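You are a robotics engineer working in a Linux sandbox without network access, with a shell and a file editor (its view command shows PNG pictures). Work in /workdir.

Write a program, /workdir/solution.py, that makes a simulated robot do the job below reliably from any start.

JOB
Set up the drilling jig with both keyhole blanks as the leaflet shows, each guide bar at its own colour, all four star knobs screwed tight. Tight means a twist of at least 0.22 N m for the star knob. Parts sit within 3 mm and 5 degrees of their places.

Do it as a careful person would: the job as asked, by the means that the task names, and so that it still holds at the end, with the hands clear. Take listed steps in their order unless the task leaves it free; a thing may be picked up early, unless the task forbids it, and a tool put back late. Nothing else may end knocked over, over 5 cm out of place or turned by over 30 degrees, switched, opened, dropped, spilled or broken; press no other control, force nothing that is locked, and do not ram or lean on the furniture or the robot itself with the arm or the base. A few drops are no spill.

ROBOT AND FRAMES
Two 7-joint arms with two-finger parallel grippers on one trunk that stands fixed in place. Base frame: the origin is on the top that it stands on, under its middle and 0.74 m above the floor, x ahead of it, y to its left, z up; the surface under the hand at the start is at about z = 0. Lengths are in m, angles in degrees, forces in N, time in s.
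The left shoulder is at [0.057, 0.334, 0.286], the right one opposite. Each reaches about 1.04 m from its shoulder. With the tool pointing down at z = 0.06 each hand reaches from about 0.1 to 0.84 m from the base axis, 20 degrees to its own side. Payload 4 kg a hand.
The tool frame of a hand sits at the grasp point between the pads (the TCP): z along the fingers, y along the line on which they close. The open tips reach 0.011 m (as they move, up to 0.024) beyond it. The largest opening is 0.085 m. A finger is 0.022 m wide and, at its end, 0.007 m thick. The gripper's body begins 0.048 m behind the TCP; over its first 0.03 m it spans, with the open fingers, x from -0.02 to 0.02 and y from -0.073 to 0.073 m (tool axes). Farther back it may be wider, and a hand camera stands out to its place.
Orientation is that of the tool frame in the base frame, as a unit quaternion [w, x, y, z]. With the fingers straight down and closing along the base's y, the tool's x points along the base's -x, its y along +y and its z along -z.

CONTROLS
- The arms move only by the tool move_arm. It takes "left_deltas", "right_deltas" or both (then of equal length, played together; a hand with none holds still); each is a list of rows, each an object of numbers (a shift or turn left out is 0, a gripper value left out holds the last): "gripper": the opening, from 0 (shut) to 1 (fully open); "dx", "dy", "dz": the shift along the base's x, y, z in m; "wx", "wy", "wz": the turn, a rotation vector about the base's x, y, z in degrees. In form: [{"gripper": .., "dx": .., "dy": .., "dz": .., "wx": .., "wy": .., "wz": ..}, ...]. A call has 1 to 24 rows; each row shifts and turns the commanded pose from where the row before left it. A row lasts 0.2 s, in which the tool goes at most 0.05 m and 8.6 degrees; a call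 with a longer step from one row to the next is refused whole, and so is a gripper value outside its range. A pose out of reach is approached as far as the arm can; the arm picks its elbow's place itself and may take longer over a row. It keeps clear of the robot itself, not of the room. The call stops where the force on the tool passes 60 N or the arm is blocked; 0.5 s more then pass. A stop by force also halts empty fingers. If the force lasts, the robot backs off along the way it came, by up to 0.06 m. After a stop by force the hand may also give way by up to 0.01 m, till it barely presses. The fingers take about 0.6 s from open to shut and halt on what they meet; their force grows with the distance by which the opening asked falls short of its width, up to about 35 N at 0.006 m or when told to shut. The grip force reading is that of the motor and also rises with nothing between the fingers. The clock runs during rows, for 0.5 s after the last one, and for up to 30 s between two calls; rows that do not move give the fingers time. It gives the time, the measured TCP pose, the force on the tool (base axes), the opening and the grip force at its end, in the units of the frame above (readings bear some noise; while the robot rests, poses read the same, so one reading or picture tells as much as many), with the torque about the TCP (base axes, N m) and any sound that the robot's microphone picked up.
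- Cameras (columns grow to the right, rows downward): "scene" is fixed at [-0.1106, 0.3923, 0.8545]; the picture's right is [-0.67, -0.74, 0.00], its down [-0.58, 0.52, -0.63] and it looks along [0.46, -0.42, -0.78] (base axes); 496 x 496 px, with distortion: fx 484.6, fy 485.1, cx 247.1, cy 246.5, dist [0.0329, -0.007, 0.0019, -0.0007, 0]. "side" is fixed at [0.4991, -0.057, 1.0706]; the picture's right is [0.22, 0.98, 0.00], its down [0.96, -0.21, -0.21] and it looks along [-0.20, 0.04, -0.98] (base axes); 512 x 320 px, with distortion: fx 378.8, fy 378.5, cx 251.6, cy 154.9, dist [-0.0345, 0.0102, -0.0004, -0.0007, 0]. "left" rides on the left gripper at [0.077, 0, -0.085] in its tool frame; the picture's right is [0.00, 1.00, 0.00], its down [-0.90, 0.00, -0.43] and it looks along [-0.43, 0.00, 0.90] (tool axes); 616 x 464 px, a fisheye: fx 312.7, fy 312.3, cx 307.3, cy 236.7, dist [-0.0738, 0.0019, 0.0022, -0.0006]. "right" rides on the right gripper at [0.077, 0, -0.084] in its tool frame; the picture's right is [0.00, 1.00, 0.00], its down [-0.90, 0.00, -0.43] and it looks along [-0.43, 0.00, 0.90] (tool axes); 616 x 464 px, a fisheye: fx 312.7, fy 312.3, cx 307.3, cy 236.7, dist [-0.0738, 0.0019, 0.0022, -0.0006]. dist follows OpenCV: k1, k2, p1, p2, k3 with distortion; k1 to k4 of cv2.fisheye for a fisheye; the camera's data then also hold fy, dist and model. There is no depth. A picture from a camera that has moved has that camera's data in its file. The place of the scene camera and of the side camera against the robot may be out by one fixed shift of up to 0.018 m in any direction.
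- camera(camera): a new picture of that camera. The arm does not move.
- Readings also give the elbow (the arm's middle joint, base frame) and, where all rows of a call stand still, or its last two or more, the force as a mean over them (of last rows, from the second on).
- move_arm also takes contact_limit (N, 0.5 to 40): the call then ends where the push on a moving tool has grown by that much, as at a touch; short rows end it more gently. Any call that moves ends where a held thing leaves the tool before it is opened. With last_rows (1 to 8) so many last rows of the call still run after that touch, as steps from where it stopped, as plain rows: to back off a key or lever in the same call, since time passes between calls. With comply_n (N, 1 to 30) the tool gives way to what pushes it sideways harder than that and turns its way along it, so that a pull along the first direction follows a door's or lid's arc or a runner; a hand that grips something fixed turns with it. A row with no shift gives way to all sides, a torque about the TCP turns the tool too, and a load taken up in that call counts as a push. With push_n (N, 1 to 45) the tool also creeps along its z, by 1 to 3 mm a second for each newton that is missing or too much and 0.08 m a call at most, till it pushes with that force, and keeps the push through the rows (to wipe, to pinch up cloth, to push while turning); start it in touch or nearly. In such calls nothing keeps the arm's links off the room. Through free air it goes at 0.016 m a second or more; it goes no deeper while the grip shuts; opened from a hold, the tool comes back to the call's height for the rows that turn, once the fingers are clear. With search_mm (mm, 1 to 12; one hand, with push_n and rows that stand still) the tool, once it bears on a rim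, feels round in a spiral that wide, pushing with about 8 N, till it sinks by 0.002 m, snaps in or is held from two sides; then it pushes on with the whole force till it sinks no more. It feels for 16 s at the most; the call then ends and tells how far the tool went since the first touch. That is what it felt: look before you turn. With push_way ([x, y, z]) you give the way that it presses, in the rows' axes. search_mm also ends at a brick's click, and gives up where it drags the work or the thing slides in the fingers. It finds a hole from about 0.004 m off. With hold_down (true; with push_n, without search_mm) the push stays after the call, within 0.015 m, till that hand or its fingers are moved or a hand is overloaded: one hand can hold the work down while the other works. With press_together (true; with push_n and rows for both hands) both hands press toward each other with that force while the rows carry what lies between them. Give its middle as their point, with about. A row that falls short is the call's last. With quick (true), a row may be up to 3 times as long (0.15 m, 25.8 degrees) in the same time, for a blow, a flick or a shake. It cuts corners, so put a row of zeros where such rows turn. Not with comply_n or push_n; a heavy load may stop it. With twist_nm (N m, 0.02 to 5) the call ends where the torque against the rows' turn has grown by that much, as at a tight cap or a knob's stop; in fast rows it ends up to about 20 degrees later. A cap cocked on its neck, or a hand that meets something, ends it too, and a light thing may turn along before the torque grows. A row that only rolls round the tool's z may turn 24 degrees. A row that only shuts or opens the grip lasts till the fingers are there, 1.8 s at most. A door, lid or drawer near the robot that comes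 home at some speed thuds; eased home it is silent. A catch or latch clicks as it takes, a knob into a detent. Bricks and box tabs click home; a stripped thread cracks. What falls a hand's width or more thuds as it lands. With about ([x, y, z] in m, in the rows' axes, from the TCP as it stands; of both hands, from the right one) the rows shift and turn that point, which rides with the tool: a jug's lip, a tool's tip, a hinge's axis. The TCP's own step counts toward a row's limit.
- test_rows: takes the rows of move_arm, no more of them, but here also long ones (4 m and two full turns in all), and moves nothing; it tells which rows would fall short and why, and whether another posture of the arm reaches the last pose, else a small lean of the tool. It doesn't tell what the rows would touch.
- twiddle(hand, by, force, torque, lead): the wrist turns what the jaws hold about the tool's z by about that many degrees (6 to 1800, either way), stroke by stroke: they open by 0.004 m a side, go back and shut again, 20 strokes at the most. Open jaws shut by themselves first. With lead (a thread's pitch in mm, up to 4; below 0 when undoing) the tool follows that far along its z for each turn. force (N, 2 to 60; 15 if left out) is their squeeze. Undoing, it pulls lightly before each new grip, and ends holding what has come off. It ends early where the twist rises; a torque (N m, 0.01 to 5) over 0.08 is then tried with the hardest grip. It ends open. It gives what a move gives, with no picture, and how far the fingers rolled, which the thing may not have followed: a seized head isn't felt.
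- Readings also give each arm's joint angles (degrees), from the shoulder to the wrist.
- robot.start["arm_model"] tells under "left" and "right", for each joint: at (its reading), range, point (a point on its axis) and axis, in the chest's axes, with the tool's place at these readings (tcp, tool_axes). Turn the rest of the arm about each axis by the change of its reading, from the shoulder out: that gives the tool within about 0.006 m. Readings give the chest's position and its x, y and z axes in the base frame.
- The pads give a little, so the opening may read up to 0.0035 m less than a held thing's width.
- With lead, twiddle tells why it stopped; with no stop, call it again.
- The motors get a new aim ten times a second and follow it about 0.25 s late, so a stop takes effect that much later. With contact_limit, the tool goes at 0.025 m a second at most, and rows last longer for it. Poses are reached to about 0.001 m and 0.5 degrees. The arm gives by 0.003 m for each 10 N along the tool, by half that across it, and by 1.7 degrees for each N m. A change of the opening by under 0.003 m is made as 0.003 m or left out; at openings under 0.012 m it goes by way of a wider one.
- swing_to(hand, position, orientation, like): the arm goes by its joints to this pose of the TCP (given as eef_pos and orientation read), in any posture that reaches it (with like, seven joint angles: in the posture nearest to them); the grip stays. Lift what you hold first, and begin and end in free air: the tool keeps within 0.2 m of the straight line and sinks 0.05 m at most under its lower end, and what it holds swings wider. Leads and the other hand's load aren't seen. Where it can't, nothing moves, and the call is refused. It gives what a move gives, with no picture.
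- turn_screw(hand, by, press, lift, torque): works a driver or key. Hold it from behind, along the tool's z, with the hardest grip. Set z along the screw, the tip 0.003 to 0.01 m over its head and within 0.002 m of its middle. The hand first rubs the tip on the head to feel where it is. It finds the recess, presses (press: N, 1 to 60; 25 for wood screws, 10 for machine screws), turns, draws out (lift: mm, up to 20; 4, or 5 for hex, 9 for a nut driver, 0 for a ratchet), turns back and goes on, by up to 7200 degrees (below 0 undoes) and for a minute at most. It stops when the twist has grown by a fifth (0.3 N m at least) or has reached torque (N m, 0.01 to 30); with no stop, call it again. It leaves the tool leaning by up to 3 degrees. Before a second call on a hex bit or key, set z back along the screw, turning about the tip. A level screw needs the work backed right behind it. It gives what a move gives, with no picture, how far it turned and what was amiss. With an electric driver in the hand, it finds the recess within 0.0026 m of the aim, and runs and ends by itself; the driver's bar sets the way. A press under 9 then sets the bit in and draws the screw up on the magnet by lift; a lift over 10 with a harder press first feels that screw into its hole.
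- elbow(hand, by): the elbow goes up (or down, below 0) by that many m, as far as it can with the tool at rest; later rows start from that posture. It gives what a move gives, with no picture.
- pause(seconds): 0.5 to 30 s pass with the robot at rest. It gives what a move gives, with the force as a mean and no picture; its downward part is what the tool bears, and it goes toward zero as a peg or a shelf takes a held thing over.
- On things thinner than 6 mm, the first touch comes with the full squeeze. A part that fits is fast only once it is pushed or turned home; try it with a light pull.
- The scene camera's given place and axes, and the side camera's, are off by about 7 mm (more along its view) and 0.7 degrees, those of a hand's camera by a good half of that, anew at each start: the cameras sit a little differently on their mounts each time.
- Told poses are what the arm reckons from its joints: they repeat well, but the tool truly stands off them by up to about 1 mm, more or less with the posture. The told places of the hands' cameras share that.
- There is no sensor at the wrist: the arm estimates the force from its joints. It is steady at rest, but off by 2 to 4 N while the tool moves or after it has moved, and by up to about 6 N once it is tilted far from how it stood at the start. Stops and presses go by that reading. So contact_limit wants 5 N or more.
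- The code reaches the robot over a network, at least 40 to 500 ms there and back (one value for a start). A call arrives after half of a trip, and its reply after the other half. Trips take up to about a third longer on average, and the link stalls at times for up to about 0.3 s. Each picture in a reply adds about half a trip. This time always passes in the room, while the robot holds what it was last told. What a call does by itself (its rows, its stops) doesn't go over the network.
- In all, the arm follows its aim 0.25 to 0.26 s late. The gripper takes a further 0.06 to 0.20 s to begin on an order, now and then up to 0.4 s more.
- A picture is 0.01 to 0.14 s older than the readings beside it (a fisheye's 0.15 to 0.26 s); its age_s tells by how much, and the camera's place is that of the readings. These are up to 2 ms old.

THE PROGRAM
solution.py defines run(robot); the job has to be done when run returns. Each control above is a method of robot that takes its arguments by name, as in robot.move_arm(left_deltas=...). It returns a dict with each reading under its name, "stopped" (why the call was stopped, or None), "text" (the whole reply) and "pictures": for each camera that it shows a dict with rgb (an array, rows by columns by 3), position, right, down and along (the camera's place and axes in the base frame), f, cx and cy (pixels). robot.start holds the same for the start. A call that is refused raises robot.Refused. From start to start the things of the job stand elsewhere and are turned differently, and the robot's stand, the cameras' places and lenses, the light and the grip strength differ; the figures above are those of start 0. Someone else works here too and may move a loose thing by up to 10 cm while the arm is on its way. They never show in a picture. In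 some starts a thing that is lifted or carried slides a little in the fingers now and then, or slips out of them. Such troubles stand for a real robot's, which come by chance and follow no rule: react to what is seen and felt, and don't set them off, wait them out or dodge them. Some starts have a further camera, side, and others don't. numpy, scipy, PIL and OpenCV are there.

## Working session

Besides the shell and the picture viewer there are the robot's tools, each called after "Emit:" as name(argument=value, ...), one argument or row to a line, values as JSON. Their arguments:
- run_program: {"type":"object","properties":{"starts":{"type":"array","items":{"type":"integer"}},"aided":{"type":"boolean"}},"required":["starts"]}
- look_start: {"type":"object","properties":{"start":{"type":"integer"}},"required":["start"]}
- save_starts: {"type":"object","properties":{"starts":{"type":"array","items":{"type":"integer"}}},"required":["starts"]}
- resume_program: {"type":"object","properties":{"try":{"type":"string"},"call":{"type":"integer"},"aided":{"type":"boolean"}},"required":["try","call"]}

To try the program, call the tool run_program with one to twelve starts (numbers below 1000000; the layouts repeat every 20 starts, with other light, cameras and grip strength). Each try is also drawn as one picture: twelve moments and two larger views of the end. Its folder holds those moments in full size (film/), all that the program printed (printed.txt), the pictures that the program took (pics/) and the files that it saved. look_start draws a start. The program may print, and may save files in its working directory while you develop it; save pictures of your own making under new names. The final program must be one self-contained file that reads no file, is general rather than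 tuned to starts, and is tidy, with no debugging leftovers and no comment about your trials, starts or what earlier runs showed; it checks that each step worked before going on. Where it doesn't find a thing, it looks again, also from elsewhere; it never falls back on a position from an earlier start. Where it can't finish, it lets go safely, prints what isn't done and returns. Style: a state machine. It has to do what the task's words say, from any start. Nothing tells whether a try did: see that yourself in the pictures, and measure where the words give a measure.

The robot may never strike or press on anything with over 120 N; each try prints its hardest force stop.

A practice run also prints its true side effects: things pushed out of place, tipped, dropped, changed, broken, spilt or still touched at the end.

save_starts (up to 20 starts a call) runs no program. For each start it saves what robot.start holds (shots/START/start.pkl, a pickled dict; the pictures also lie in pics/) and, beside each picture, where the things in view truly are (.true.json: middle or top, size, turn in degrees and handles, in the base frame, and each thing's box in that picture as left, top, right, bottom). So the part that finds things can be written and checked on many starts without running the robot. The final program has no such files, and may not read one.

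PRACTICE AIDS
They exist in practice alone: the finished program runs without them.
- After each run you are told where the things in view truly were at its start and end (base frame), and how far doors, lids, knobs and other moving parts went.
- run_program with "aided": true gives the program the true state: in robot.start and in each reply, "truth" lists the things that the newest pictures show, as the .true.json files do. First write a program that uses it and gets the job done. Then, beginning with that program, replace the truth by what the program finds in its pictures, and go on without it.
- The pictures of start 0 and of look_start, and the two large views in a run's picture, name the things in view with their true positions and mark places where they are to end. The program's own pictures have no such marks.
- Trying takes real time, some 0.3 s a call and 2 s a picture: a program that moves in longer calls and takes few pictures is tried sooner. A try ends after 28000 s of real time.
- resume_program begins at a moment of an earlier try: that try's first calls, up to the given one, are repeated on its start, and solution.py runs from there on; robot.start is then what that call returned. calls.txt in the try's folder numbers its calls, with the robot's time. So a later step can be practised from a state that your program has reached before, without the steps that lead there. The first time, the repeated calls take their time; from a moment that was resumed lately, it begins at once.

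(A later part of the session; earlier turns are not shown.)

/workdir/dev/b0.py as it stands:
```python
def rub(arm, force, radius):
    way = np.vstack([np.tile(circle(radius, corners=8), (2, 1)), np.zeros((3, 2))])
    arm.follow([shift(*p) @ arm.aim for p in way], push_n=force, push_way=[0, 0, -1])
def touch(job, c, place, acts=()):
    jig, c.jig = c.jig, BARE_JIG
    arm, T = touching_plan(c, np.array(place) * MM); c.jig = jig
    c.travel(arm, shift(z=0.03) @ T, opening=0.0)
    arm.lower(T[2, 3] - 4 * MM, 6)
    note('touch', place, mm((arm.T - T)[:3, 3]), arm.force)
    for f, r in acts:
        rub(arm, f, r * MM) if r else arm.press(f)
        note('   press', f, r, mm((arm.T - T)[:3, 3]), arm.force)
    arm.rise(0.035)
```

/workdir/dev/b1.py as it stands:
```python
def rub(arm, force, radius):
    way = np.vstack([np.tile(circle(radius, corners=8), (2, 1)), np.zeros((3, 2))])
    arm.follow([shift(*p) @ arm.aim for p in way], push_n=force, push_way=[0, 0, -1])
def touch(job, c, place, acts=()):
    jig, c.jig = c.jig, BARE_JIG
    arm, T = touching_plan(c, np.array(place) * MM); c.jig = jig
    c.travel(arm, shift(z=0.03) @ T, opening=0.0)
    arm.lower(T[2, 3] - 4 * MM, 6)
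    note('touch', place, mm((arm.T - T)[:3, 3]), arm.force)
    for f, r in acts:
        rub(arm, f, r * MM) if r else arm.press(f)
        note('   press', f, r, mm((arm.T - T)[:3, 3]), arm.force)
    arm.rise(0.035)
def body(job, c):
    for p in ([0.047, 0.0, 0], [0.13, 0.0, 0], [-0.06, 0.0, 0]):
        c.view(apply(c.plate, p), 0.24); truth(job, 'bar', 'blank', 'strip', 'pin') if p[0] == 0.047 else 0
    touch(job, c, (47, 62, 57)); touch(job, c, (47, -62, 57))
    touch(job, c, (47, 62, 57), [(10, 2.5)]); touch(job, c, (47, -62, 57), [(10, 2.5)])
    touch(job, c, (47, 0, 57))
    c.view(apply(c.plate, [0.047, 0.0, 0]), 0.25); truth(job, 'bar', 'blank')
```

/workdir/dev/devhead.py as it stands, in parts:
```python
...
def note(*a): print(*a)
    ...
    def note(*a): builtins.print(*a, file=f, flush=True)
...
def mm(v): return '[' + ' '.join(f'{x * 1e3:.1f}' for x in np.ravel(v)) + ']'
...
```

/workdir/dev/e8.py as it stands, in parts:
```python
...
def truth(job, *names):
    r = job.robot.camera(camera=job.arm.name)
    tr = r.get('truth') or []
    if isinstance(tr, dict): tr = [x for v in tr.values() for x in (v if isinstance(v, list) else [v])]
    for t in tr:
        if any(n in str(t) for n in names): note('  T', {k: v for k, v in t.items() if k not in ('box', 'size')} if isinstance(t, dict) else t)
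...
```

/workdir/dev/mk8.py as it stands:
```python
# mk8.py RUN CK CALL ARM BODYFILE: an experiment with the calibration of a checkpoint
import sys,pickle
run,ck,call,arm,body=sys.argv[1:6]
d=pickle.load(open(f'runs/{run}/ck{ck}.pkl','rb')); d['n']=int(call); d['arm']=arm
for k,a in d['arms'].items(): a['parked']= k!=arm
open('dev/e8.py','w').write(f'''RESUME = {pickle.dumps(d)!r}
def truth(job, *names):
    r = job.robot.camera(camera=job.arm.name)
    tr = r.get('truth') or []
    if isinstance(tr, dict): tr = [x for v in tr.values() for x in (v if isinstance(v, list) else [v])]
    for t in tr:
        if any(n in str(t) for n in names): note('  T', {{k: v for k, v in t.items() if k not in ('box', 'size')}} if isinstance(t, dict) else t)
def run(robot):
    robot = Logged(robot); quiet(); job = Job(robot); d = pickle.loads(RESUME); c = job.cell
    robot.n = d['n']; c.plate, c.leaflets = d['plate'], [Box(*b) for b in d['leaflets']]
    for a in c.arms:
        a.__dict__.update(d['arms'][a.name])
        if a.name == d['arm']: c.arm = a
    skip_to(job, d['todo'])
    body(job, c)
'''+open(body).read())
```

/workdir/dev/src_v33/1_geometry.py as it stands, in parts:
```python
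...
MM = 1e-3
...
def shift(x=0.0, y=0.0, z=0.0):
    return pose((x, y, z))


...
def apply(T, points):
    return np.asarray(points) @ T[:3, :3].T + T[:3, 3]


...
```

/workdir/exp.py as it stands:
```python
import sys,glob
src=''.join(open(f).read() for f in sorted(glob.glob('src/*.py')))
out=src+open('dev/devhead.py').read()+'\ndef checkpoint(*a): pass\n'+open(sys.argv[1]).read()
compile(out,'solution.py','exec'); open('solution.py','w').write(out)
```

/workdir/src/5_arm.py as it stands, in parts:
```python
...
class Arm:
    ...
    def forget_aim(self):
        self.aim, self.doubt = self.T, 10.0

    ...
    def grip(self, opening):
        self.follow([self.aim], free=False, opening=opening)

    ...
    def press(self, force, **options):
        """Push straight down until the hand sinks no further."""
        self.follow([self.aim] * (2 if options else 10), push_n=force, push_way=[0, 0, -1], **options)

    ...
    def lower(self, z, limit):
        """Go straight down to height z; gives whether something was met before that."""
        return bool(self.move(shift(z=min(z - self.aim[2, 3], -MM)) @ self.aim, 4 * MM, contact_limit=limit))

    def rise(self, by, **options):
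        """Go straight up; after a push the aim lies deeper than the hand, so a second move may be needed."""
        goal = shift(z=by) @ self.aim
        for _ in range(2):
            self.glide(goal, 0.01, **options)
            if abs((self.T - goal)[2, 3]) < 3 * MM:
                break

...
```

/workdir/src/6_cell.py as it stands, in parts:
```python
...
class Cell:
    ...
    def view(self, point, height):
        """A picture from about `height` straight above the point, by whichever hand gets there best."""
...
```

View /tmp/a.png

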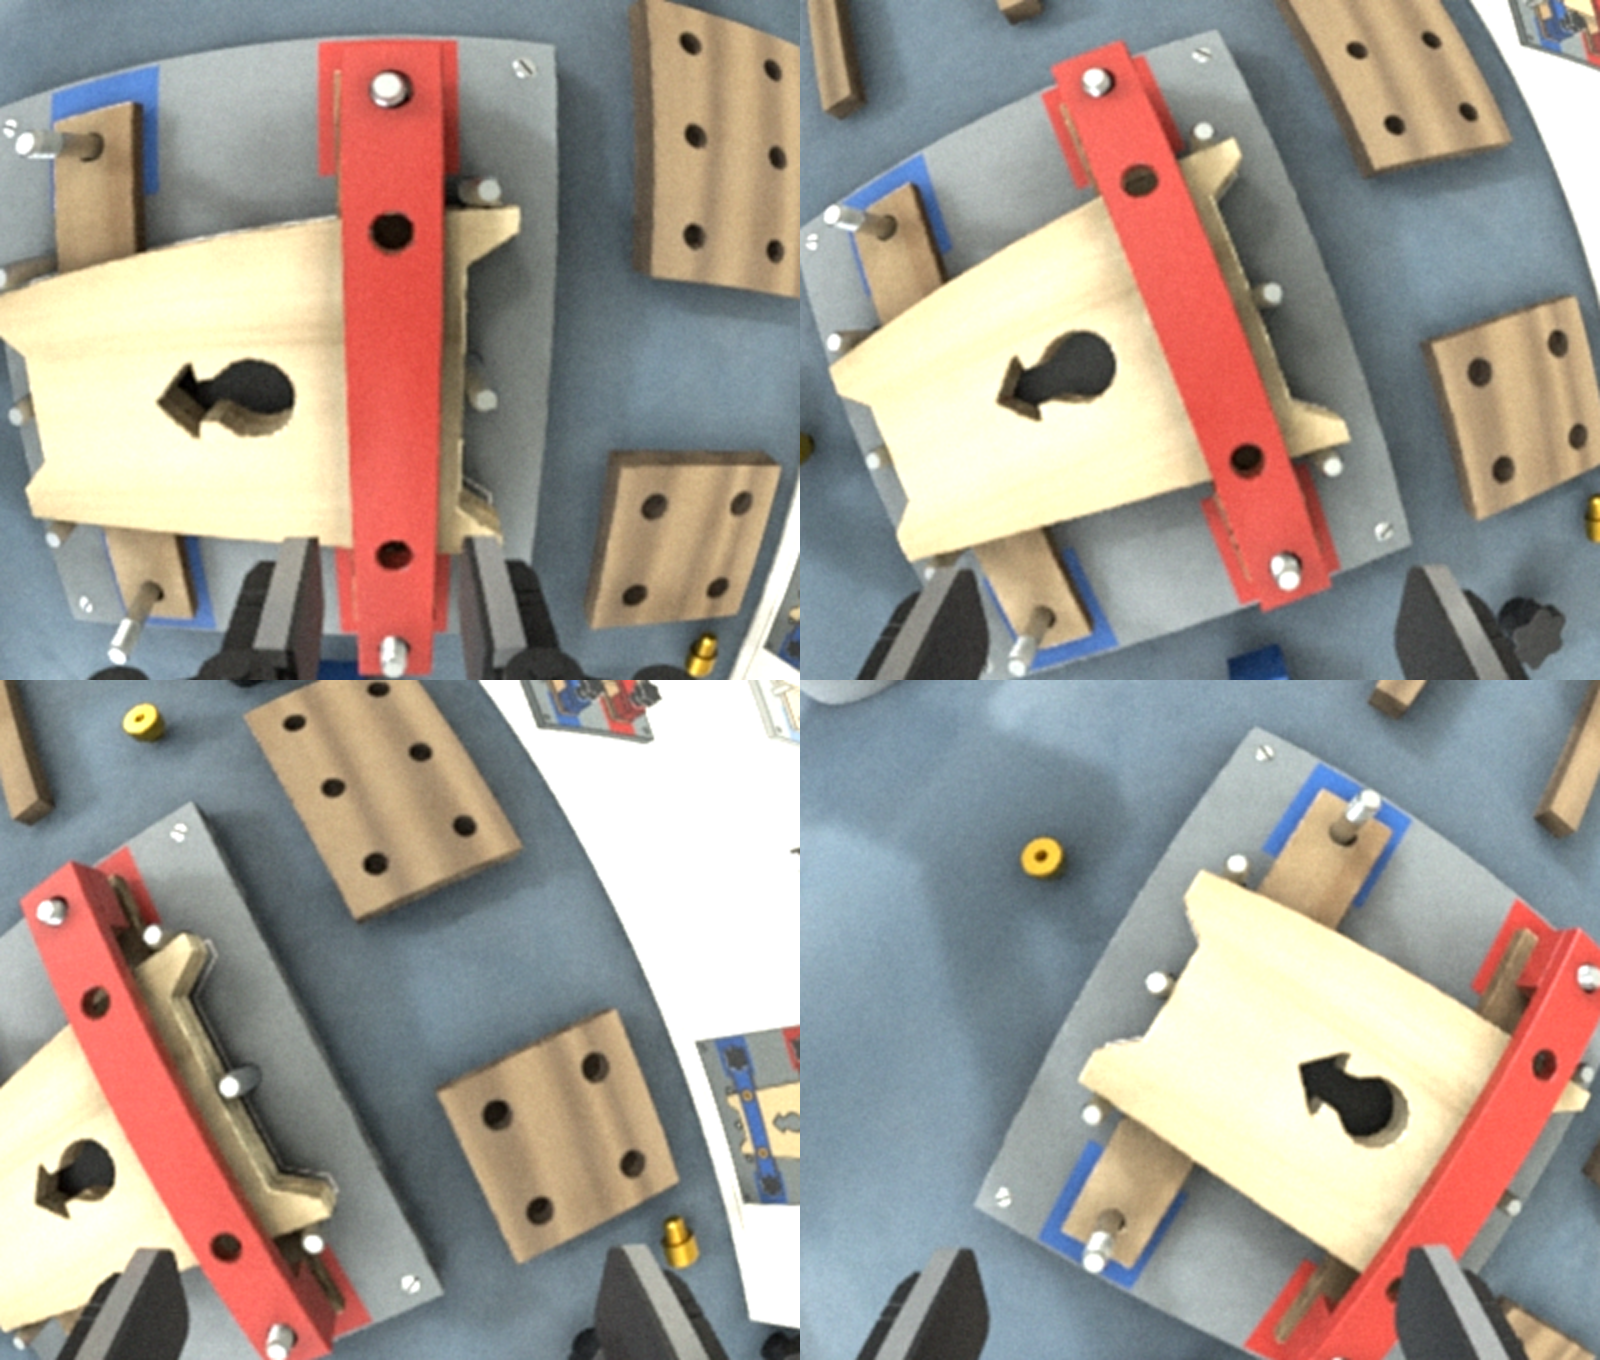

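```bash
cd /workdir; cat dev/b0.py > dev/b1.py; cat >> dev/b1.py <<'E'
def body(job, c):
    arm = c.arm; arm.forget_aim(); top = arm.T; home = shift(z=0.0735 - top[2, 3]) @ top
    arm.grip(0.031); arm.lower(home[2, 3] + 0.002, 7); arm.grip(0.0); note('gripped', mm((arm.T - home)[:3, 3]), arm.opening)
    for f, r in ((8, 2), (8, 3), (12, 4)):
        rub(arm, f, r * MM); note('rub', f, r, mm((arm.T - home)[:3, 3]), arm.force)
    arm.press(12, search_mm=4); note('search', mm((arm.T - home)[:3, 3]), arm.force)
    arm.grip(0.03); arm.rise(0.05)
    touch(job, c, (47, 0, 57))
    c.view(apply(c.plate, [0.047, 0.0, 0]), 0.25); truth(job, 'bar', 'blank')
E
python3 dev/mk8.py 039_start147 10 437 right dev/b1.py; python3 exp.py dev/e8.py
```

```text
(no output)
```

Emit:
resume_program(
  try="runs/039_start147",
  call=437,
  aided=true,
)

```text
start 147: the program ran to its end; ended at 900 s after 18 calls; force stops 0; side effects: none; picture: runs/041_start147/film.png
truly, at the start (base frame, m): locating pin middle [0.462, 0.011, 0.028], turned -90.0 degrees; locating pin middle [0.462, -0.025, 0.028], turned -90.0 degrees; locating pin middle [0.462, -0.061, 0.028], turned -90.0 degrees; locating pin middle [0.498, 0.011, 0.028], turned -90.0 degrees; locating pin middle [0.498, -0.025, 0.028], turned -90.0 degrees; locating pin middle [0.498, -0.061, 0.028], turned -90.0 degrees; backing strip middle [0.071, -0.231, 0.005], turned -179.0 degrees; keyhole blank middle [0.3, 0.083, 0.023], turned -90.0 degrees; blue guide bar middle [0.333, -0.345, 0.014], turned -91.0 degrees; drill bush middle [0.409, 0.054, 0.011], turned -124.0 degrees; drill bush middle [0.379, -0.462, 0.011], turned -28.0 degrees; backing strip middle [0.238, -0.384, 0.005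], turned -72.0 degrees; keyhole blank middle [0.3, 0.207, 0.023], turned 90.0 degrees; red guide bar middle [0.391, -0.331, 0.014], turned -90.0 degrees; drill bush middle [0.514, -0.252, 0.008], turned -1.0 degrees; drill bush middle [0.177, -0.089, 0.011], turned 72.0 degrees
truly, at the end (base frame, m): locating pin middle [0.242, -0.11, 0.028], turned -74.0 degrees; locating pin middle [0.244, -0.155, 0.028], turned -60.0 degrees; locating pin middle [0.386, -0.167, 0.028], turned -76.0 degrees; locating pin middle [0.386, -0.053, 0.028], turned -90.0 degrees; locating pin middle [0.386, -0.11, 0.028], turned -91.0 degrees; locating pin middle [0.244, -0.065, 0.028], turned -60.0 degrees; backing strip middle [0.361, -0.11, 0.023], turned 90.0 degrees; keyhole blank middle [0.315, -0.11, 0.033], turned -90.0 degrees; blue guide bar middle [0.333, -0.345, 0.014], turned -91.0 degrees; drill bush middle [0.409, 0.054, 0.011], turned -124.0 degrees; drill bush middle [0.379, -0.462, 0.011], turned -28.0 degrees; backing strip middle [0.268, -0.111, 0.023], turned -90.0 degrees; keyhole blank middle [0.315, -0.11, 0.042], turned -90.0 degrees; red guide bar middle [0.361, -0.11, 0.043], turned -90.0 degrees; drill bush middle [0.514, -0.252, 0.008], turned -1.0 degrees; drill bush middle [0.177, -0.089, 0.011], turned 72.0 degrees
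```

```bash
cd /workdir; cat runs/041_start147/notes.txt | cut -c1-150
```

```text
gripped [0.4 -0.1 1.4] 0.024
rub 8 2 [1.0 0.2 -0.3] [-0.8 -0.8  8.5]
rub 8 3 [1.0 -1.0 -0.2] [-3.  -2.4  8.2]
rub 12 4 [1.0 -0.8 -0.4] [-2.5 -3.5 13.4]
search [-0.1 0.7 -1.4] [-2.3  2.  10.3]
touch (47, 0, 57) [-0.1 -0.6 0.1] [-1.1 -0.3  2.2]
  T {'name': 'keyhole blank', 'centre': [0.315, -0.11, 0.033], 'yaw': -90.0, 'tilt': 0, 'foot_top_z': [0.028, 0.038]}
  T {'name': 'blue guide bar', 'centre': [0.333, -0.345, 0.014], 'yaw': -91.0, 'tilt': 0, 'foot_top_z': [0.0, 0.029]}
  T {'name': 'keyhole blank', 'centre': [0.315, -0.11, 0.042], 'yaw': -90.0, 'tilt': 0, 'foot_top_z': [0.038, 0.047]}
  T {'name': 'red guide bar', 'centre': [0.361, -0.11, 0.043], 'yaw': -90.0, 'tilt': 0, 'foot_top_z': [0.028, 0.057]}
```

```bash
cd /workdir; ls; wc -l src/*; ls dev | head -80
```

```text
build.py
dev
exp.py
pics
runs
shots
solution.py
src
start0
truth.py
   158 src/1_geometry.py
   183 src/2_models.py
   248 src/3_picture.py
   238 src/4_finding.py
   196 src/5_arm.py
   271 src/6_cell.py
   219 src/7_grips.py
   603 src/8_job.py
  2116 total
b0.py
b1.py
b2.py
ba.py
ba2.py
ba3.py
base0.py
cam.py
devhead.py
devtail.py
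drops.py
dry.py
e1.py
e2.py
e3.py
e4.py
e5.py
e6.py
e7.py
e8.py
he0.npy
lg
lib.py
main_survey.py
mk6.py
mk7.py
mk8.py
mock.py
nv
ov.py
pv.py
src_v19
src_v24
src_v29
src_v30
src_v33
sub.py
t1.py
t10.py
t11.py
t12.py
t13.py
t14.py
t15.py
t16.py
t17.py
t18.py
t19.py
t2.py
t20.py
t21.py
t22.py
t23.py
t24.py
t25.py
t26.py
t27.py
t28.py
t29.py
t3.py
t30.py
t31.py
t32.py
t33.py
t34.py
t35.py
t36.py
t37.py
t38.py
t39.py
t4.py
t40.py
t41.py
t42.py
t43.py
t44.py
t45.py
t46.py
t5.py
t6.py
```

```bash
cd /workdir; cat src/8*
```

```text
# ---------------------------------------------------------------- the job

# seat: the part's final pose in the plate's frame.  entry: how far above it the part first meets the jig.
# caught: below this height it is guided and needs no more searching.
Step = namedtuple("Step", "kind seat entry caught")


def steps(kind, places, z, entry, caught):
    return [Step(kind, shift(x * MM, y * MM, z * MM), entry * MM, caught * MM) for x, y in places]


LAYER, BAR_TOP, BUSH_SINK = 9.7, 57.0, 9.5
PIN_TOP = PIN_FOOT + PIN.height / MM
PIN_STEPS = steps(PIN, PIN_HOLES, PIN_FOOT, PLATE_TOP - PIN_FOOT, 8)
BUSH_STEPS = steps(BUSH, [(x, side * BUSH_Y[colour]) for colour, x in ROW.items() for side in (1, -1)],
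                   BAR_TOP - BUSH_SINK, BUSH_SINK, 6)
# Putting on one part can unseat another, so pins and bushes come up more than once, to be checked.
LEAFLET_STEPS = (
    PIN_STEPS + PIN_STEPS[:-1]
    + steps(STRIP, [(x, 0) for x in ROW.values()], PLATE_TOP, STUD_TOP - PLATE_TOP, 3)
    + [step for z in PLATE_TOP + LAYER * np.array([1, 2]) for step in steps(BLANK, [(1.0, 0)], z, PIN_TOP - z, 2)]
    + [step for colour, x in ROW.items() for step in steps(BARS[colour], [(x, 0)], BAR_TOP - 29, STUD_TOP - BAR_TOP + 29, 3)]
    + BUSH_STEPS + BUSH_STEPS[:-1]
    + steps(KNOB, STUDS, BAR_TOP, STUD_TOP - BAR_TOP, 9) + BUSH_STEPS)

SURVEY_PLACES = [(x, y) for y in (0.33, 0.1, -0.15, -0.4) for x in (-0.15, 0.15)]
IN_HAND = np.array([2 * MM, 0.4 * MM, 1 * MM, 0.005, 0.02, 0.005])      # how freely a held thing is fitted, tool axes
SLIDES = 0.0, 6 * MM, -6 * MM       # along the pads, from where it is sought
PROBES = np.array([(0, 0), (1, 0), (-1, 0), (2, 0), (-2, 0), (0, 1), (0, -1), (3, 0), (-3, 0)]) * 1.1 * MM
PLATE_PLAY = np.array([0.8 * MM, 0.8 * MM, 0.4 * MM, 0.001, 0.001, 0.004])
NEARLY_HOME = 8 * MM    # a part that stands too high by less than this is pressed on, never pulled out
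PUSH_FITS = 25, 45      # N
THREAD_PITCH = 1.25     # mm
TIGHT = 0.45            # N m, twice what the job asks for
MOST_SETBACKS, MOST_PRESSES = 14, 9     # for one part
MOST_CALLS = 1330       # after so many calls to the robot no further part is sought

Lead = namedtuple("Lead", "kind place")     # something worth a close look


class State(Enum):
    CALIBRATE = auto()
    SURVEY = auto()
    NEXT_STEP = auto()
    FIND = auto()
    STUDY = auto()
    PLAN = auto()
    MAKE_ROOM = auto()
    DRAG = auto()
    PASS_OVER = auto()
    PICK = auto()
    LINE_UP = auto()
    PROBE = auto()
    SEAT = auto()
    START_THREAD = auto()
    TIGHTEN = auto()
    REGRIP = auto()
    SET_DOWN = auto()
    LET_GO = auto()
    CHECK = auto()
    FEEL = auto()
    PRESS_HOME = auto()
    TICK_OFF = auto()
    MISSING = auto()
    RECOVER = auto()
    FINISH = auto()
    STOPPED = auto()


class Job:
    """The state machine: each state is a method that gives the next state."""

    def __init__(self, robot):
        self.robot, self.cell = robot, Cell(robot)
        self.todo, self.done = list(LEAFLET_STEPS), []
        self.album, self.leads = [], {}     # the pictures of the last survey; for each kind, where to look
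        self.dismissed = []     # places at which the part that is sought has proved not to be
        self.picture = self.sighting = self.plan_made = None
        self.block = None       # the pose of the pins' block
        self.in_block = False   # the part is a pin that stands in that block
        self.held = None        # the pose of the part in the tool's frame
        self.home = None        # the tool's pose with that part seated
        self.touch = None       # the tool's pose with the fingertips on the seated part
        self.relaying = False   # the part is on its way to the table, not to the jig
        self.unchecked = False  # a part has been let go on the jig, but not yet judged
        self.above = 0.0        # how much too high the part was last felt to stand
        self.tight = False      # the part is a knob that has taken the full twist
        self.mishap = False     # something has been lost from the fingers, so parts may lie anyhow
        self.setbacks = self.presses = self.surveys = 0

    def run(self, state=State.CALIBRATE):
        while state is not State.STOPPED:
            try:
                state = getattr(self, state.name.lower())()
            except Setback as setback:
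                print(f"{state.name}: {setback}")
                state = State.RECOVER
            checkpoint(self, state)  # DEV

    @property
    def step(self):
        return self.todo[0]

    @property
    def arm(self):
        return self.cell.arm

    def book(self, done):
        """Note the steps that are done: their parts now belong to the jig."""
        self.done = done
        self.cell.jig = BARE_JIG + [box for step in done for box in placed(step.kind.solids, step.seat)]

    def screens(self):
        """What hides the table, or shows colours that are not those of loose parts."""
        return self.cell.furniture() + placed(self.cell.jig, self.cell.plate)

    def ground(self):
        """The screens, and what else a small part is known to be able to lie on."""
        return self.screens() + (placed(PIN_BLOCK.solids, self.block) if self.step.kind is PIN and self.block is not None else [])

    # ------------------------------------------------------------ getting to know the table

    def calibrate(self):
        """Find the plate, then learn above it how each hand's camera sits."""
        cell, pictures = self.cell, self.robot.start["pictures"]
        if not any(arm.calibrated for arm in cell.arms):
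            if self.setbacks:
                for arm in cell.arms:
                    arm.glide(shift(z=0.015) @ arm.aim @ turn(z=-arm.sense * np.sign(arm.joints[6]) * 50 * DEG))
                pictures = {name: self.robot.camera(camera=name)["pictures"][name] for name in pictures}
            found = [hit for data in pictures.values() for hit in spot_plate(Picture(data), Grid((0.3, 0), 0.8, 4 * MM))]
            if not found:
                raise Setback("the plate isn't in sight")
            cell.plate = max(found, key=lambda hit: hit[0])[1]
        for arm in cell.arms:
            if not arm.calibrated:
                self.album += cell.calibrate(arm)
        return State.SURVEY

    def lookouts(self, near):
        """Places from above which the table can be seen, the nearest first; they differ in each survey."""
        places = [np.r_[place + self.cell.random.normal(0, 0.04 * min(self.surveys, 2), 2), 0] for place in SURVEY_PLACES]
        return sorted(apply(self.cell.plate, places), key=lambda place: np.linalg.norm(place - near))

    def survey(self):
        """Look over the whole table from high up."""
        cell = self.cell
        if self.surveys:
            self.album = []
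        for place in self.lookouts(self.arm.shoulder):
            try:
                self.album.append(cell.view(place, 0.38))
            except Setback as setback:
                print("survey:", setback)
        cell.leaflets = cell.leaflets or find_leaflets(self.album, cell.plate, cell.furniture())
        self.leads, self.dismissed, self.surveys = {}, [], self.surveys + 1
        return State.FIND if self.surveys > 1 else State.NEXT_STEP

    def surveyed(self, kind):
        """Where the survey shows something like this kind, the likeliest first."""
        area, spacing = WORK_AREA.at(self.cell.plate), 0.02 if kind in RIMS else 0.035
        pitch = (1.5 if kind is PIN else 2.5) * MM
        hits = [(score, T) for picture in self.album
                for score, T in spot(kind, picture, Grid(picture.eye, 0.3, pitch), self.screens(), 0.45, self.mishap)
                if area.distance(T[None, :3, 3])[0] < 0]
        ranked = sorted(((score + 0.02 * sum(apart(T, other) < spacing for _, other in hits)
                          - max(0.0, apart(T, self.cell.plate) - 0.4), T) for score, T in hits), key=lambda hit: -hit[0])
        kept = []
        for _, T in ranked:
            if all(apart(T, other) > spacing for other in kept):
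                kept.append(T)
        return [Lead(kind, T[:3, 3]) for T in kept[:7]]

    def leads_to(self, kind):
        if kind not in self.leads:
            sought = [kind] if kind is not PIN else [PIN_BLOCK, PIN] if self.surveys > 1 else [PIN_BLOCK]
            self.leads[kind] = [lead for each in sought for lead in self.surveyed(each)]
        return self.leads[kind]

    def strike_off(self, sought, T):
        """Forget the leads that point to the thing at T."""
        leads, within = self.leads_to(self.step.kind), np.inf if sought is PIN_BLOCK else 0.02
        leads[:] = [lead for lead in leads if lead.kind is not sought or apart(pose(lead.place), T) > within]

    def expect(self, place):
        """Look for the part near this place next; a stray pin waits until those in the block are out of the way."""
        kind = self.step.kind
        leads = self.leads_to(kind)
        leads.insert(sum(lead.kind is PIN_BLOCK for lead in leads), Lead(kind, place * [1, 1, 0]))
        self.dismissed = []

    # ------------------------------------------------------------ finding one part

    def next_step(self):
        self.setbacks, self.presses, self.dismissed, self.cell.failed_grips, self.tight = 0, 0, [], [], False
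        if not self.todo:
            return State.FINISH
        note(f"== {len(self.done)} {self.step.kind.name} call {self.robot.n}")  # DEV
        self.unchecked = any(step is self.step for step in self.done)
        self.book([step for step in self.done if step is not self.step])
        return State.CHECK if self.unchecked else State.FIND

    def is_new(self, kind, T):
        seated = [apply(self.cell.plate, step.seat[:3, 3]) for step in self.done if step.kind is kind and kind in RIMS]
        return all(apart(pose(middle_of(kind, T)), pose(place)) > 0.01 for place in self.dismissed + seated)

    def find(self):
        """Look closely at the likeliest place for the next part."""
        kind, cell = self.step.kind, self.cell
        leads = self.leads_to(kind)
        if self.setbacks > MOST_SETBACKS or sum(arm.calls for arm in cell.arms) > MOST_CALLS:
            return State.FINISH
        if not leads:
            print(f"no {kind.name} is known of; looking over the table again")
            self.setbacks += 3
            return State.SURVEY
        sought, place = lead = leads.pop(0)
        self.picture = cell.view(place, 0.2 if sought in RIMS else 0.23)
        seen = examine(sought, self.picture, place, self.ground() if sought is PIN else self.screens(), 0.15, self.mishap)
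        T = next((T for T in seen if sought is PIN_BLOCK or self.is_new(sought, T)), None)
        if T is not None:
            leads.insert(0, lead)
            self.strike_off(sought, pose(middle_of(sought, T)))
            leads.insert(0, Lead(sought, middle_of(sought, T)))
        if T is None or apart(pose(leads[0].place), pose(place)) > 0.035:
            self.dismissed += [place] * (sought is not PIN_BLOCK)
            return State.FIND
        self.in_block, cell.pins = sought is PIN_BLOCK, []
        if self.in_block:
            self.block, pins = T, find_pins(self.picture, T)
            fresh = [pin for pin in pins if self.is_new(PIN, pin)]
            if not fresh:
                leads.pop(0)
                return State.FIND
            T = fresh[self.setbacks // 2 % len(fresh)]
            cell.pins = [box.at(other) for other in pins if other is not T for box in PIN.solids]
        self.behold(T)
        doubtful = sought in RIMS and (self.mishap or self.setbacks or attitude(T) != UPRIGHT or level_of(kind, T) > 2 * MM)
        return State.STUDY if doubtful else State.PLAN

    def behold(self, T):
        """Note where the part is, and what the last close picture shows round it."""
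        kind, middle = self.step.kind, middle_of(self.step.kind, T)
        knobs = [other for other in examine(KNOB, self.picture, middle, self.screens(), 0.1)
                 if apart(pose(middle_of(KNOB, other)), pose(middle)) > 0.015]
        level = level_of(kind, T) if kind in RIMS and not self.in_block else 0.0
        clutter = clutter_round(self.picture, middle, self.screens() + placed(kind.solids, T), level)
        self.sighting = Sighting(T, clutter, [box.at(other) for other in knobs for box in KNOB.solids])

    def study(self):
        """Look at a small part from two more sides, to tell which way up it is and what it lies on."""
        kind, cell, T = self.step.kind, self.cell, self.sighting.pose
        middle, rims, pictures = middle_of(kind, T), apply(T, RIMS[kind]).reshape(-1, 3), [self.picture]
        toward = np.arctan2(*(cell.plate[:3, 3] - middle)[1::-1])
        for bearing in toward + np.array([-45, 45, 135, -135, 0, 90, -90]) * DEG:
            if len(pictures) < 3:
                try:
                    picture = cell.view(apply(planar(*middle[:2], bearing), [0.085, 0, 0]), 0.2)
                    pictures += [picture] * bool(picture.shows(rims, cell.furniture()).mean() > 0.95)
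                except Setback as setback:
                    print("looking from another side:", setback)
        fit = locate(kind, pictures, middle, self.ground())
        note(f"   studied {len(pictures)} {mm(middle_of(kind, fit.pose))} tilt {np.arccos(np.clip(fit.pose[2, 2], -1, 1)) / DEG:.0f} level {level_of(kind, fit.pose) * 1e3:.1f} {fit.score:.2f}")  # DEV
        if fit.score < least_fit(kind, fit.pose) - 0.06 or not self.is_new(kind, fit.pose):
            self.dismissed.append(middle)
            raise Setback(f"that is no {kind.name}, or it has been moved")
        self.behold(fit.pose)
        return State.PLAN

    def plan(self):
        self.plan_made = seating_plan(self.cell, self.step.kind, self.sighting, self.cell.plate @ self.step.seat)
        self.relaying = self.plan_made is None
        return State.MAKE_ROOM if self.relaying else State.PICK

    def make_room(self):
        """No hand can take the part straight to its seat: find free table on which to put it for a better grip."""
        kind, seat, T = self.step.kind, self.cell.plate @ self.step.seat, self.sighting.pose
        if can_take(self.cell, kind, self.sighting):
            for place in self.lookouts(T[:3, 3])[:6]:
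                floor = not_bare(self.cell.view(place, 0.38), self.screens())
                self.plan_made = relay_plan(self.cell, kind, self.sighting, seat, floor)
                if self.plan_made:
                    self.setbacks += 1
                    return State.PICK
        return State.PASS_OVER if kind in RIMS or kind is BLANK else State.DRAG

    def drag(self):
        """Put the shut fingertips on a long part that is hemmed in, and draw it away from its neighbours."""
        kind, cell, T = self.step.kind, self.cell, self.sighting.pose
        way = way_out(cell, kind, self.sighting)
        if way is None:
            return State.PASS_OVER
        arm, touch = touching_plan(cell, apply(inverse(cell.plate) @ T, kind.height * UP))
< truncated lines 295-320 >
... self.relaying)  # DEV
        cell.failed_grips.append(T @ grip.tool)
        cell.travel(arm, HOVER @ T @ grip.tool, opening=grip.width + 2 * grip.gap)
        picture = cell.look()
        if self.in_block:
            fit = measure(PIN_BLOCK, picture, self.block, 3 * MM, cell.pins + placed(PIN.solids, T))
            fit = fit._replace(pose=fit.pose @ inverse(self.block) @ T)
        elif kind in RIMS:
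            fit = settle(kind, [picture], T)
        else:
            fit = measure(kind, picture, T, 4 * MM, self.screens())
        note(f"   again {show(inverse(T) @ fit.pose)} {fit.score:.2f} {fit.count}")  # DEV
        spin = rotation_between(T, fit.pose)[2] * bool(kind.period or attitude(T) == LYING)
        lying_pin = kind is PIN and attitude(T) == LYING        # its ends are hard to make out
        if fit.score < (0.4 if kind is KNOB else 0.5) or apart(fit.pose, T) > (4.5 + 2 * lying_pin) * MM or abs(spin) > 15 * DEG:
            raise Setback(f"the {kind.name} isn't where it was")
        T = pose(np.r_[fit.pose[:2, 3], T[2, 3]], (turn(z=spin) @ T)[:3, :3])
        arm.glide(shift(z=0.035) @ T @ grip.tool)
        dip = shift(z=-PIN_DIP * lying_pin)
        if arm.move(dip @ T @ grip.tool, 5 * MM, contact_limit=7) and (arm.T - T @ grip.tool)[2, 3] > 2 * MM:
            raise Setback("the fingers met something")
        tool = arm.T
        arm.grip(0.0)
        note(f"   gripped {arm.opening * 1e3:.1f} off {show(inverse(T @ grip.tool) @ tool)}")  # DEV
        if not self.holding():
            self.dismissed += [middle_of(kind, T)] * (arm.opening < 2 * MM)
            raise Setback(f"the fingers didn't close on the {kind.name}")
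        slip = inverse(tool) @ T @ grip.tool        # the pads put right all but what lies in their plane
        self.held = shift(slip[0, 3], 0, slip[2, 3]) @ turn(y=rotation_between(np.eye(4), slip)[1]) @ inverse(grip.tool)
        self.plan_made = self.plan_made._replace(source=T)
        self.strike_off(kind, pose(middle_of(kind, T)))
        arm.rise(max(0.03, entry + 0.01))
        self.confirm_hold()
        return State.SET_DOWN if self.relaying else State.LINE_UP

    def holding(self):
        return -4.5 * MM < self.arm.opening - self.plan_made.grip.width < 2.5 * MM

    def confirm_hold(self):
        if not self.holding():
            raise Setback(f"the {self.step.kind.name} has left the fingers")

    def load(self):
        return placed(self.step.kind.solids, self.held)

    def line_up(self):
        """Carry the part over its seat, and measure it and the plate in one picture."""
        (kind, _, entry, _), arm, cell = self.step, self.arm, self.cell
        seat = inverse(cell.plate) @ self.plan_made.goal
        self.home = arm.plate @ seat @ inverse(self.held)
        cell.travel(arm, shift(z=entry + 0.015) @ self.home, self.load())
        picture = cell.look()
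        self.confirm_hold()
        in_the_way = placed(cell.jig[1:], arm.plate) + placed(self.load(), arm.T)
        plate = picture.fit(PLATE.edges, arm.plate, PLATE_PLAY, (4, 3, 2), in_the_way)
        note(f"   at seat {mm((plate.pose @ seat - arm.plate @ seat)[:3, 3])} {plate.score:.2f} {plate.count} open {arm.opening * 1e3:.1f} call {self.robot.n}")  # DEV
        if kind not in RIMS:        # it may have slid in the fingers
            fits = [picture.fit(kind.edges, arm.T @ shift(x) @ self.held, IN_HAND, (6, 4, 2), frame=arm.T) for x in SLIDES]
            part = max(fits, key=lambda fit: fit.score + 0.05 * (fit is fits[0]))
            note(f"   held {show(inverse(arm.T) @ part.pose @ inverse(self.held))} {' '.join(f'{f.score:.2f}' for f in fits)} {part.count}")  # DEV
            if part.score > 0.6:
                self.held = inverse(arm.T) @ part.pose
            elif part.score < 0.5 and self.setbacks < 3:
                self.put_back()
                raise Setback(f"the {kind.name} isn't held as it should be")
        if attitude(self.plan_made.source) == LYING:        # seen from so low, the hole itself is the surer mark
            mouth = shift(z=entry) @ arm.plate @ self.step.seat
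            self.home = shift(*hole_offset(picture, mouth, BORES[kind], placed(self.load(), arm.T))) @ self.home
            return State.PROBE
        seen = plate.pose if plate.score > 0.8 else arm.plate
        self.home = planar(*seen[:2, 3], heading(seen)) @ seat @ inverse(self.held)
        return State.SEAT

    def height(self):
        return self.arm.T[2, 3] - self.home[2, 3]

    def probe(self):
        """A part that was taken lying is held by little and would turn if dragged: tap for the hole, mainly along the pads."""
        (_, _, entry, caught), arm = self.step, self.arm
        across = self.home[:3, 1]
        for offset in PROBES @ [np.cross(across, UP), across]:
            over = shift(*offset[:2], entry + 6 * MM) @ self.home
            arm.follow([shift(z=(over - arm.aim)[2, 3]) @ arm.aim, over])
            for _ in range(2):      # the first stop may be a false one
                arm.lower(self.home[2, 3] - 3 * MM, 7)
                note(f"   probe {mm(offset[:2])} {mm((arm.T - self.home)[:3, 3])} F {arm.force}")  # DEV
                self.confirm_hold()
                if self.height() < caught:
                    return State.LET_GO
        arm.rise(6 * MM)
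        return State.SEAT

    def seat(self):
        """Lower the part; wherever it is held up, feel round for the way on."""
        (kind, _, entry, caught), arm = self.step, self.arm
        arm.glide(shift(z=entry + 7 * MM) @ self.home)
        if kind is BLANK:       # the pins stand loose and may lean in: circling takes it past their tops
            way = np.c_[np.tile(circle(1.5 * MM, corners=8), (6, 1)), entry + np.linspace(2 * MM, -4 * MM, 48)]
            arm.follow([shift(*point) @ self.home for point in way[:-1]] + [shift(z=way[-1, 2]) @ self.home],
                       free=False, contact_limit=12)
        for attempt in range(5):
            arm.lower(self.home[2, 3] - 3 * MM, 8)
            note(f"   down {show(arm.T @ inverse(self.home)).split(']')[1]}] {mm((arm.T - self.home)[:3, 3])} F {arm.force}")  # DEV
            self.confirm_hold()
            if kind is KNOB and self.height() < caught + 6 * MM * (attempt > self.setbacks % 3):
                return State.START_THREAD       # the hand stands higher if the knob has slid in the fingers
            if self.height() < caught:
                return State.LET_GO
            if 0 < attempt < 4:     # the first stop may be a false one
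                arm.press(12, search_mm=4)
                note(f"   searched {show(arm.T @ inverse(self.home)).split(']')[1]}] {mm((arm.T - self.home)[:3, 3])} F {arm.force}")  # DEV
        raise Setback(f"the {kind.name} doesn't go home")

    def start_thread(self):
        """Turn the knob under a light push, and try it with a light pull."""
        arm = self.arm
        arm.follow([arm.aim @ turn(z=angle) for angle in np.linspace(0, FIRST_TURN, 11)[1:]], push_n=6)
        before = self.height()
        note(f"   turned {mm((arm.T - self.home)[:3, 3])} q7 {arm.joints[6] / DEG:.0f}")  # DEV
        arm.move(shift(z=11 * MM) @ arm.aim, MM, contact_limit=12)
        arm.forget_aim()
        note(f"   pulled {mm((arm.T - self.home)[:3, 3])}")  # DEV
        self.confirm_hold()
        if self.height() > before + 3 * MM:
            raise Setback("the thread hasn't caught")
        return State.TIGHTEN if self.height() < self.step.caught else State.LET_GO

    def tighten(self):
        """Screw the knob down until it takes the full twist."""
        arm, self.held, self.unchecked, self.tight = self.arm, None, True, False
        while not self.tight:
            if self.height() < -3 * MM:
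                raise Setback("the knob doesn't get tight")
            before = self.height()
            reply = arm.call("twiddle", hand=arm.name, by=1800, force=25, torque=TIGHT, lead=THREAD_PITCH)
            note(f"   twiddle {mm((arm.T - self.home)[:3, 3])} {reply['fingers rolled']} {reply['stopped']}")  # DEV
            arm.forget_aim()
            arm.shut, self.tight = False, "torque asked for" in str(reply["stopped"])
            if not self.tight and self.height() > before - 0.5 * MM:
                raise Setback("the knob doesn't go down its thread")
        return State.LET_GO

    def regrip(self):
        """Put the open fingers round a knob that stands on its stud but isn't tight."""
        _, arm, grip, *_ = self.plan_made
        self.cell.travel(arm, shift(z=0.035) @ self.home, opening=grip.width + 12 * MM)
        arm.lower(self.home[2, 3] + max(self.above - MM, 0.0), 7)
        return State.TIGHTEN

    def set_down(self):
        """Put the part on the table, or back where it was."""
        arm, goal = self.arm, self.plan_made.goal
        T = goal @ inverse(self.held)
        self.cell.travel(arm, shift(z=0.035) @ T, self.load())
        self.confirm_hold()
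        arm.lower(T[2, 3] - 8 * MM, 6)
        note(f"   set down {mm((arm.T - T)[:3, 3])}")  # DEV
        if self.in_block and (arm.T - T)[2, 3] > 8 * MM:
            arm.press(10, search_mm=4)
        self.expect(middle_of(self.step.kind, goal))
        return State.LET_GO

    def release(self):
        if self.arm.shut:
            self.arm.grip(max(self.arm.opening, self.plan_made.grip.width) + 5 * MM)
        self.held = None

    def let_go(self):
        self.unchecked = not self.relaying
        self.release()
        self.arm.rise(0.035 if self.step.kind in RIMS else 0.05)
        return State.FIND if self.relaying else State.CHECK

    # ------------------------------------------------------------ checking one part

    def check(self):
        """Large parts are looked at; all but the flat ones are then felt for."""
        (kind, seat, *_), cell = self.step, self.cell
        if kind in RIMS or self.shows_seated(cell.look()) or self.shows_seated(cell.view(apply(cell.plate, seat[:3, 3]), 0.24)):
            return State.TICK_OFF if kind in (STRIP, BLANK) else State.FEEL
        return State.MISSING

    def shows_seated(self, picture):
        kind, T = self.step.kind, self.arm.plate @ self.step.seat
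        fit = measure(kind, picture, T, 5 * MM, placed(STUD_SOLIDS, self.arm.plate))
        note(f"   check {show(inverse(T) @ fit.pose)} {fit.score:.2f} {fit.count}")  # DEV
        too_high = abs((fit.pose - T)[2, 3]) - (1 if kind in (STRIP, BLANK) else 4) * MM
        off = max(apart(fit.pose, T), too_high, 0.04 * abs(rotation_between(T, fit.pose)[2]))
        return fit.score > 0.5 and off < min(2.0 + 0.3 * self.setbacks, 2.8) * MM

    def feel(self):
        """Put the shut fingertips on the part to learn how high it stands."""
        kind, seat, *_ = self.step
        arm, self.touch = touching_plan(self.cell, apply(seat, kind.height * UP))
        self.cell.travel(arm, shift(z=0.017) @ self.touch, opening=0.0)
        for _ in range(2):      # the first stop may be a false one
            if (arm.T - self.touch)[2, 3] > NEARLY_HOME:
                arm.lower(self.touch[2, 3] - 4 * MM, 6)
        self.above = (arm.T - self.touch)[2, 3]
        note(f"   felt {self.above * 1e3:.1f}")  # DEV
        too_high = self.above > (2.8 if kind is KNOB else min(0.9 + 0.3 * self.presses, 1.8)) * MM
        if too_high and kind is not KNOB and self.above < NEARLY_HOME:
            return State.PRESS_HOME
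        arm.rise(0.025)
        if kind is KNOB and self.above > -2.5 * MM and (too_high or not self.tight):
            self.setbacks += 2
            return State.REGRIP if self.setbacks <= MOST_SETBACKS else State.FINISH
        return State.MISSING if too_high or self.above < -2.5 * MM else State.TICK_OFF

    def press_home(self):
        """Press on a part that stands too high; rubbing frees one that is wedged or has caught on an edge."""
        arm, self.presses = self.arm, self.presses + 1
        if self.step.kind not in RIMS or self.presses > 2:
            arm.rub(8 + 2 * self.presses, 2.5 * MM)
        for force in PUSH_FITS:
            if (arm.T - self.touch)[2, 3] > 0.7 * MM:
                arm.press(force)
        note(f"   pressed {mm((arm.T - self.touch)[:3, 3])}")  # DEV
        arm.rise(0.025)
        return State.FEEL if self.presses < MOST_PRESSES else State.FINISH

    def tick_off(self):
        self.book(self.done + [self.todo.pop(0)])
        return State.NEXT_STEP

    def missing(self):
        self.unchecked = False
        self.lose(apply(self.cell.plate, self.step.seat[:3, 3]))
        raise Setback(f"the {self.step.kind.name} isn't in its place")

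    # ------------------------------------------------------------ trouble and the end

    def lose(self, place):
        self.mishap = True
        self.expect(place)

    def put_back(self):
        self.relaying, self.plan_made = True, self.plan_made._replace(goal=self.plan_made.source)

    def recover(self):
        """Get the hand clear, then go on from what it holds, or look for the part again."""
        arm, self.setbacks = self.arm, self.setbacks + 1
        if self.setbacks > (MOST_SETBACKS + 4 if self.surveys else 4):
            return State.FINISH
        if arm is None:
            return State.CALIBRATE
        note(f"   recover call {self.robot.n} at {show(arm.T @ POINTING_DOWN)} open {arm.opening * 1e3:.1f}")  # DEV
        arm.forget_aim()
        low = arm.T[2, 3] < 0.14
        if self.held is not None:
            place = middle_of(self.step.kind, arm.T @ self.held)
            stuck = self.holding() and low and arm.move(HOVER @ arm.aim, 0.01, contact_limit=30)
            if not stuck and self.holding():
                if self.relaying or self.setbacks % 3 == 0 or self.setbacks > MOST_SETBACKS:
                    self.put_back()
                    return State.SET_DOWN
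                return State.LINE_UP
            self.lose(place)
            self.unchecked = not self.relaying and apart(pose(place), self.plan_made.goal) < 0.01
        self.release()
        if low:
            arm.move(HOVER @ arm.aim, 0.01, contact_limit=30)
        return State.CHECK if self.unchecked else State.FIND if self.surveys else State.CALIBRATE

    def finish(self):
        """Let go of anything still held, say what isn't done, and take the hands out of the way."""
        undone = {id(step): step.kind.name for step in self.todo if all(step is not other for other in self.done)}
        if undone:
            print("Not done:", ", ".join(undone.values()))
        actions = [self.put_down] * (self.held is not None)
        for action in actions + [partial(self.cell.park, arm) for arm in self.cell.arms if self.arm]:
            try:
                action()
            except Setback as setback:
                print("finishing:", setback)
        return State.STOPPED

    def put_down(self):
        self.arm.lower(0.02, 6)
        self.let_go()


def run(robot):
    Job(robot).run()
```

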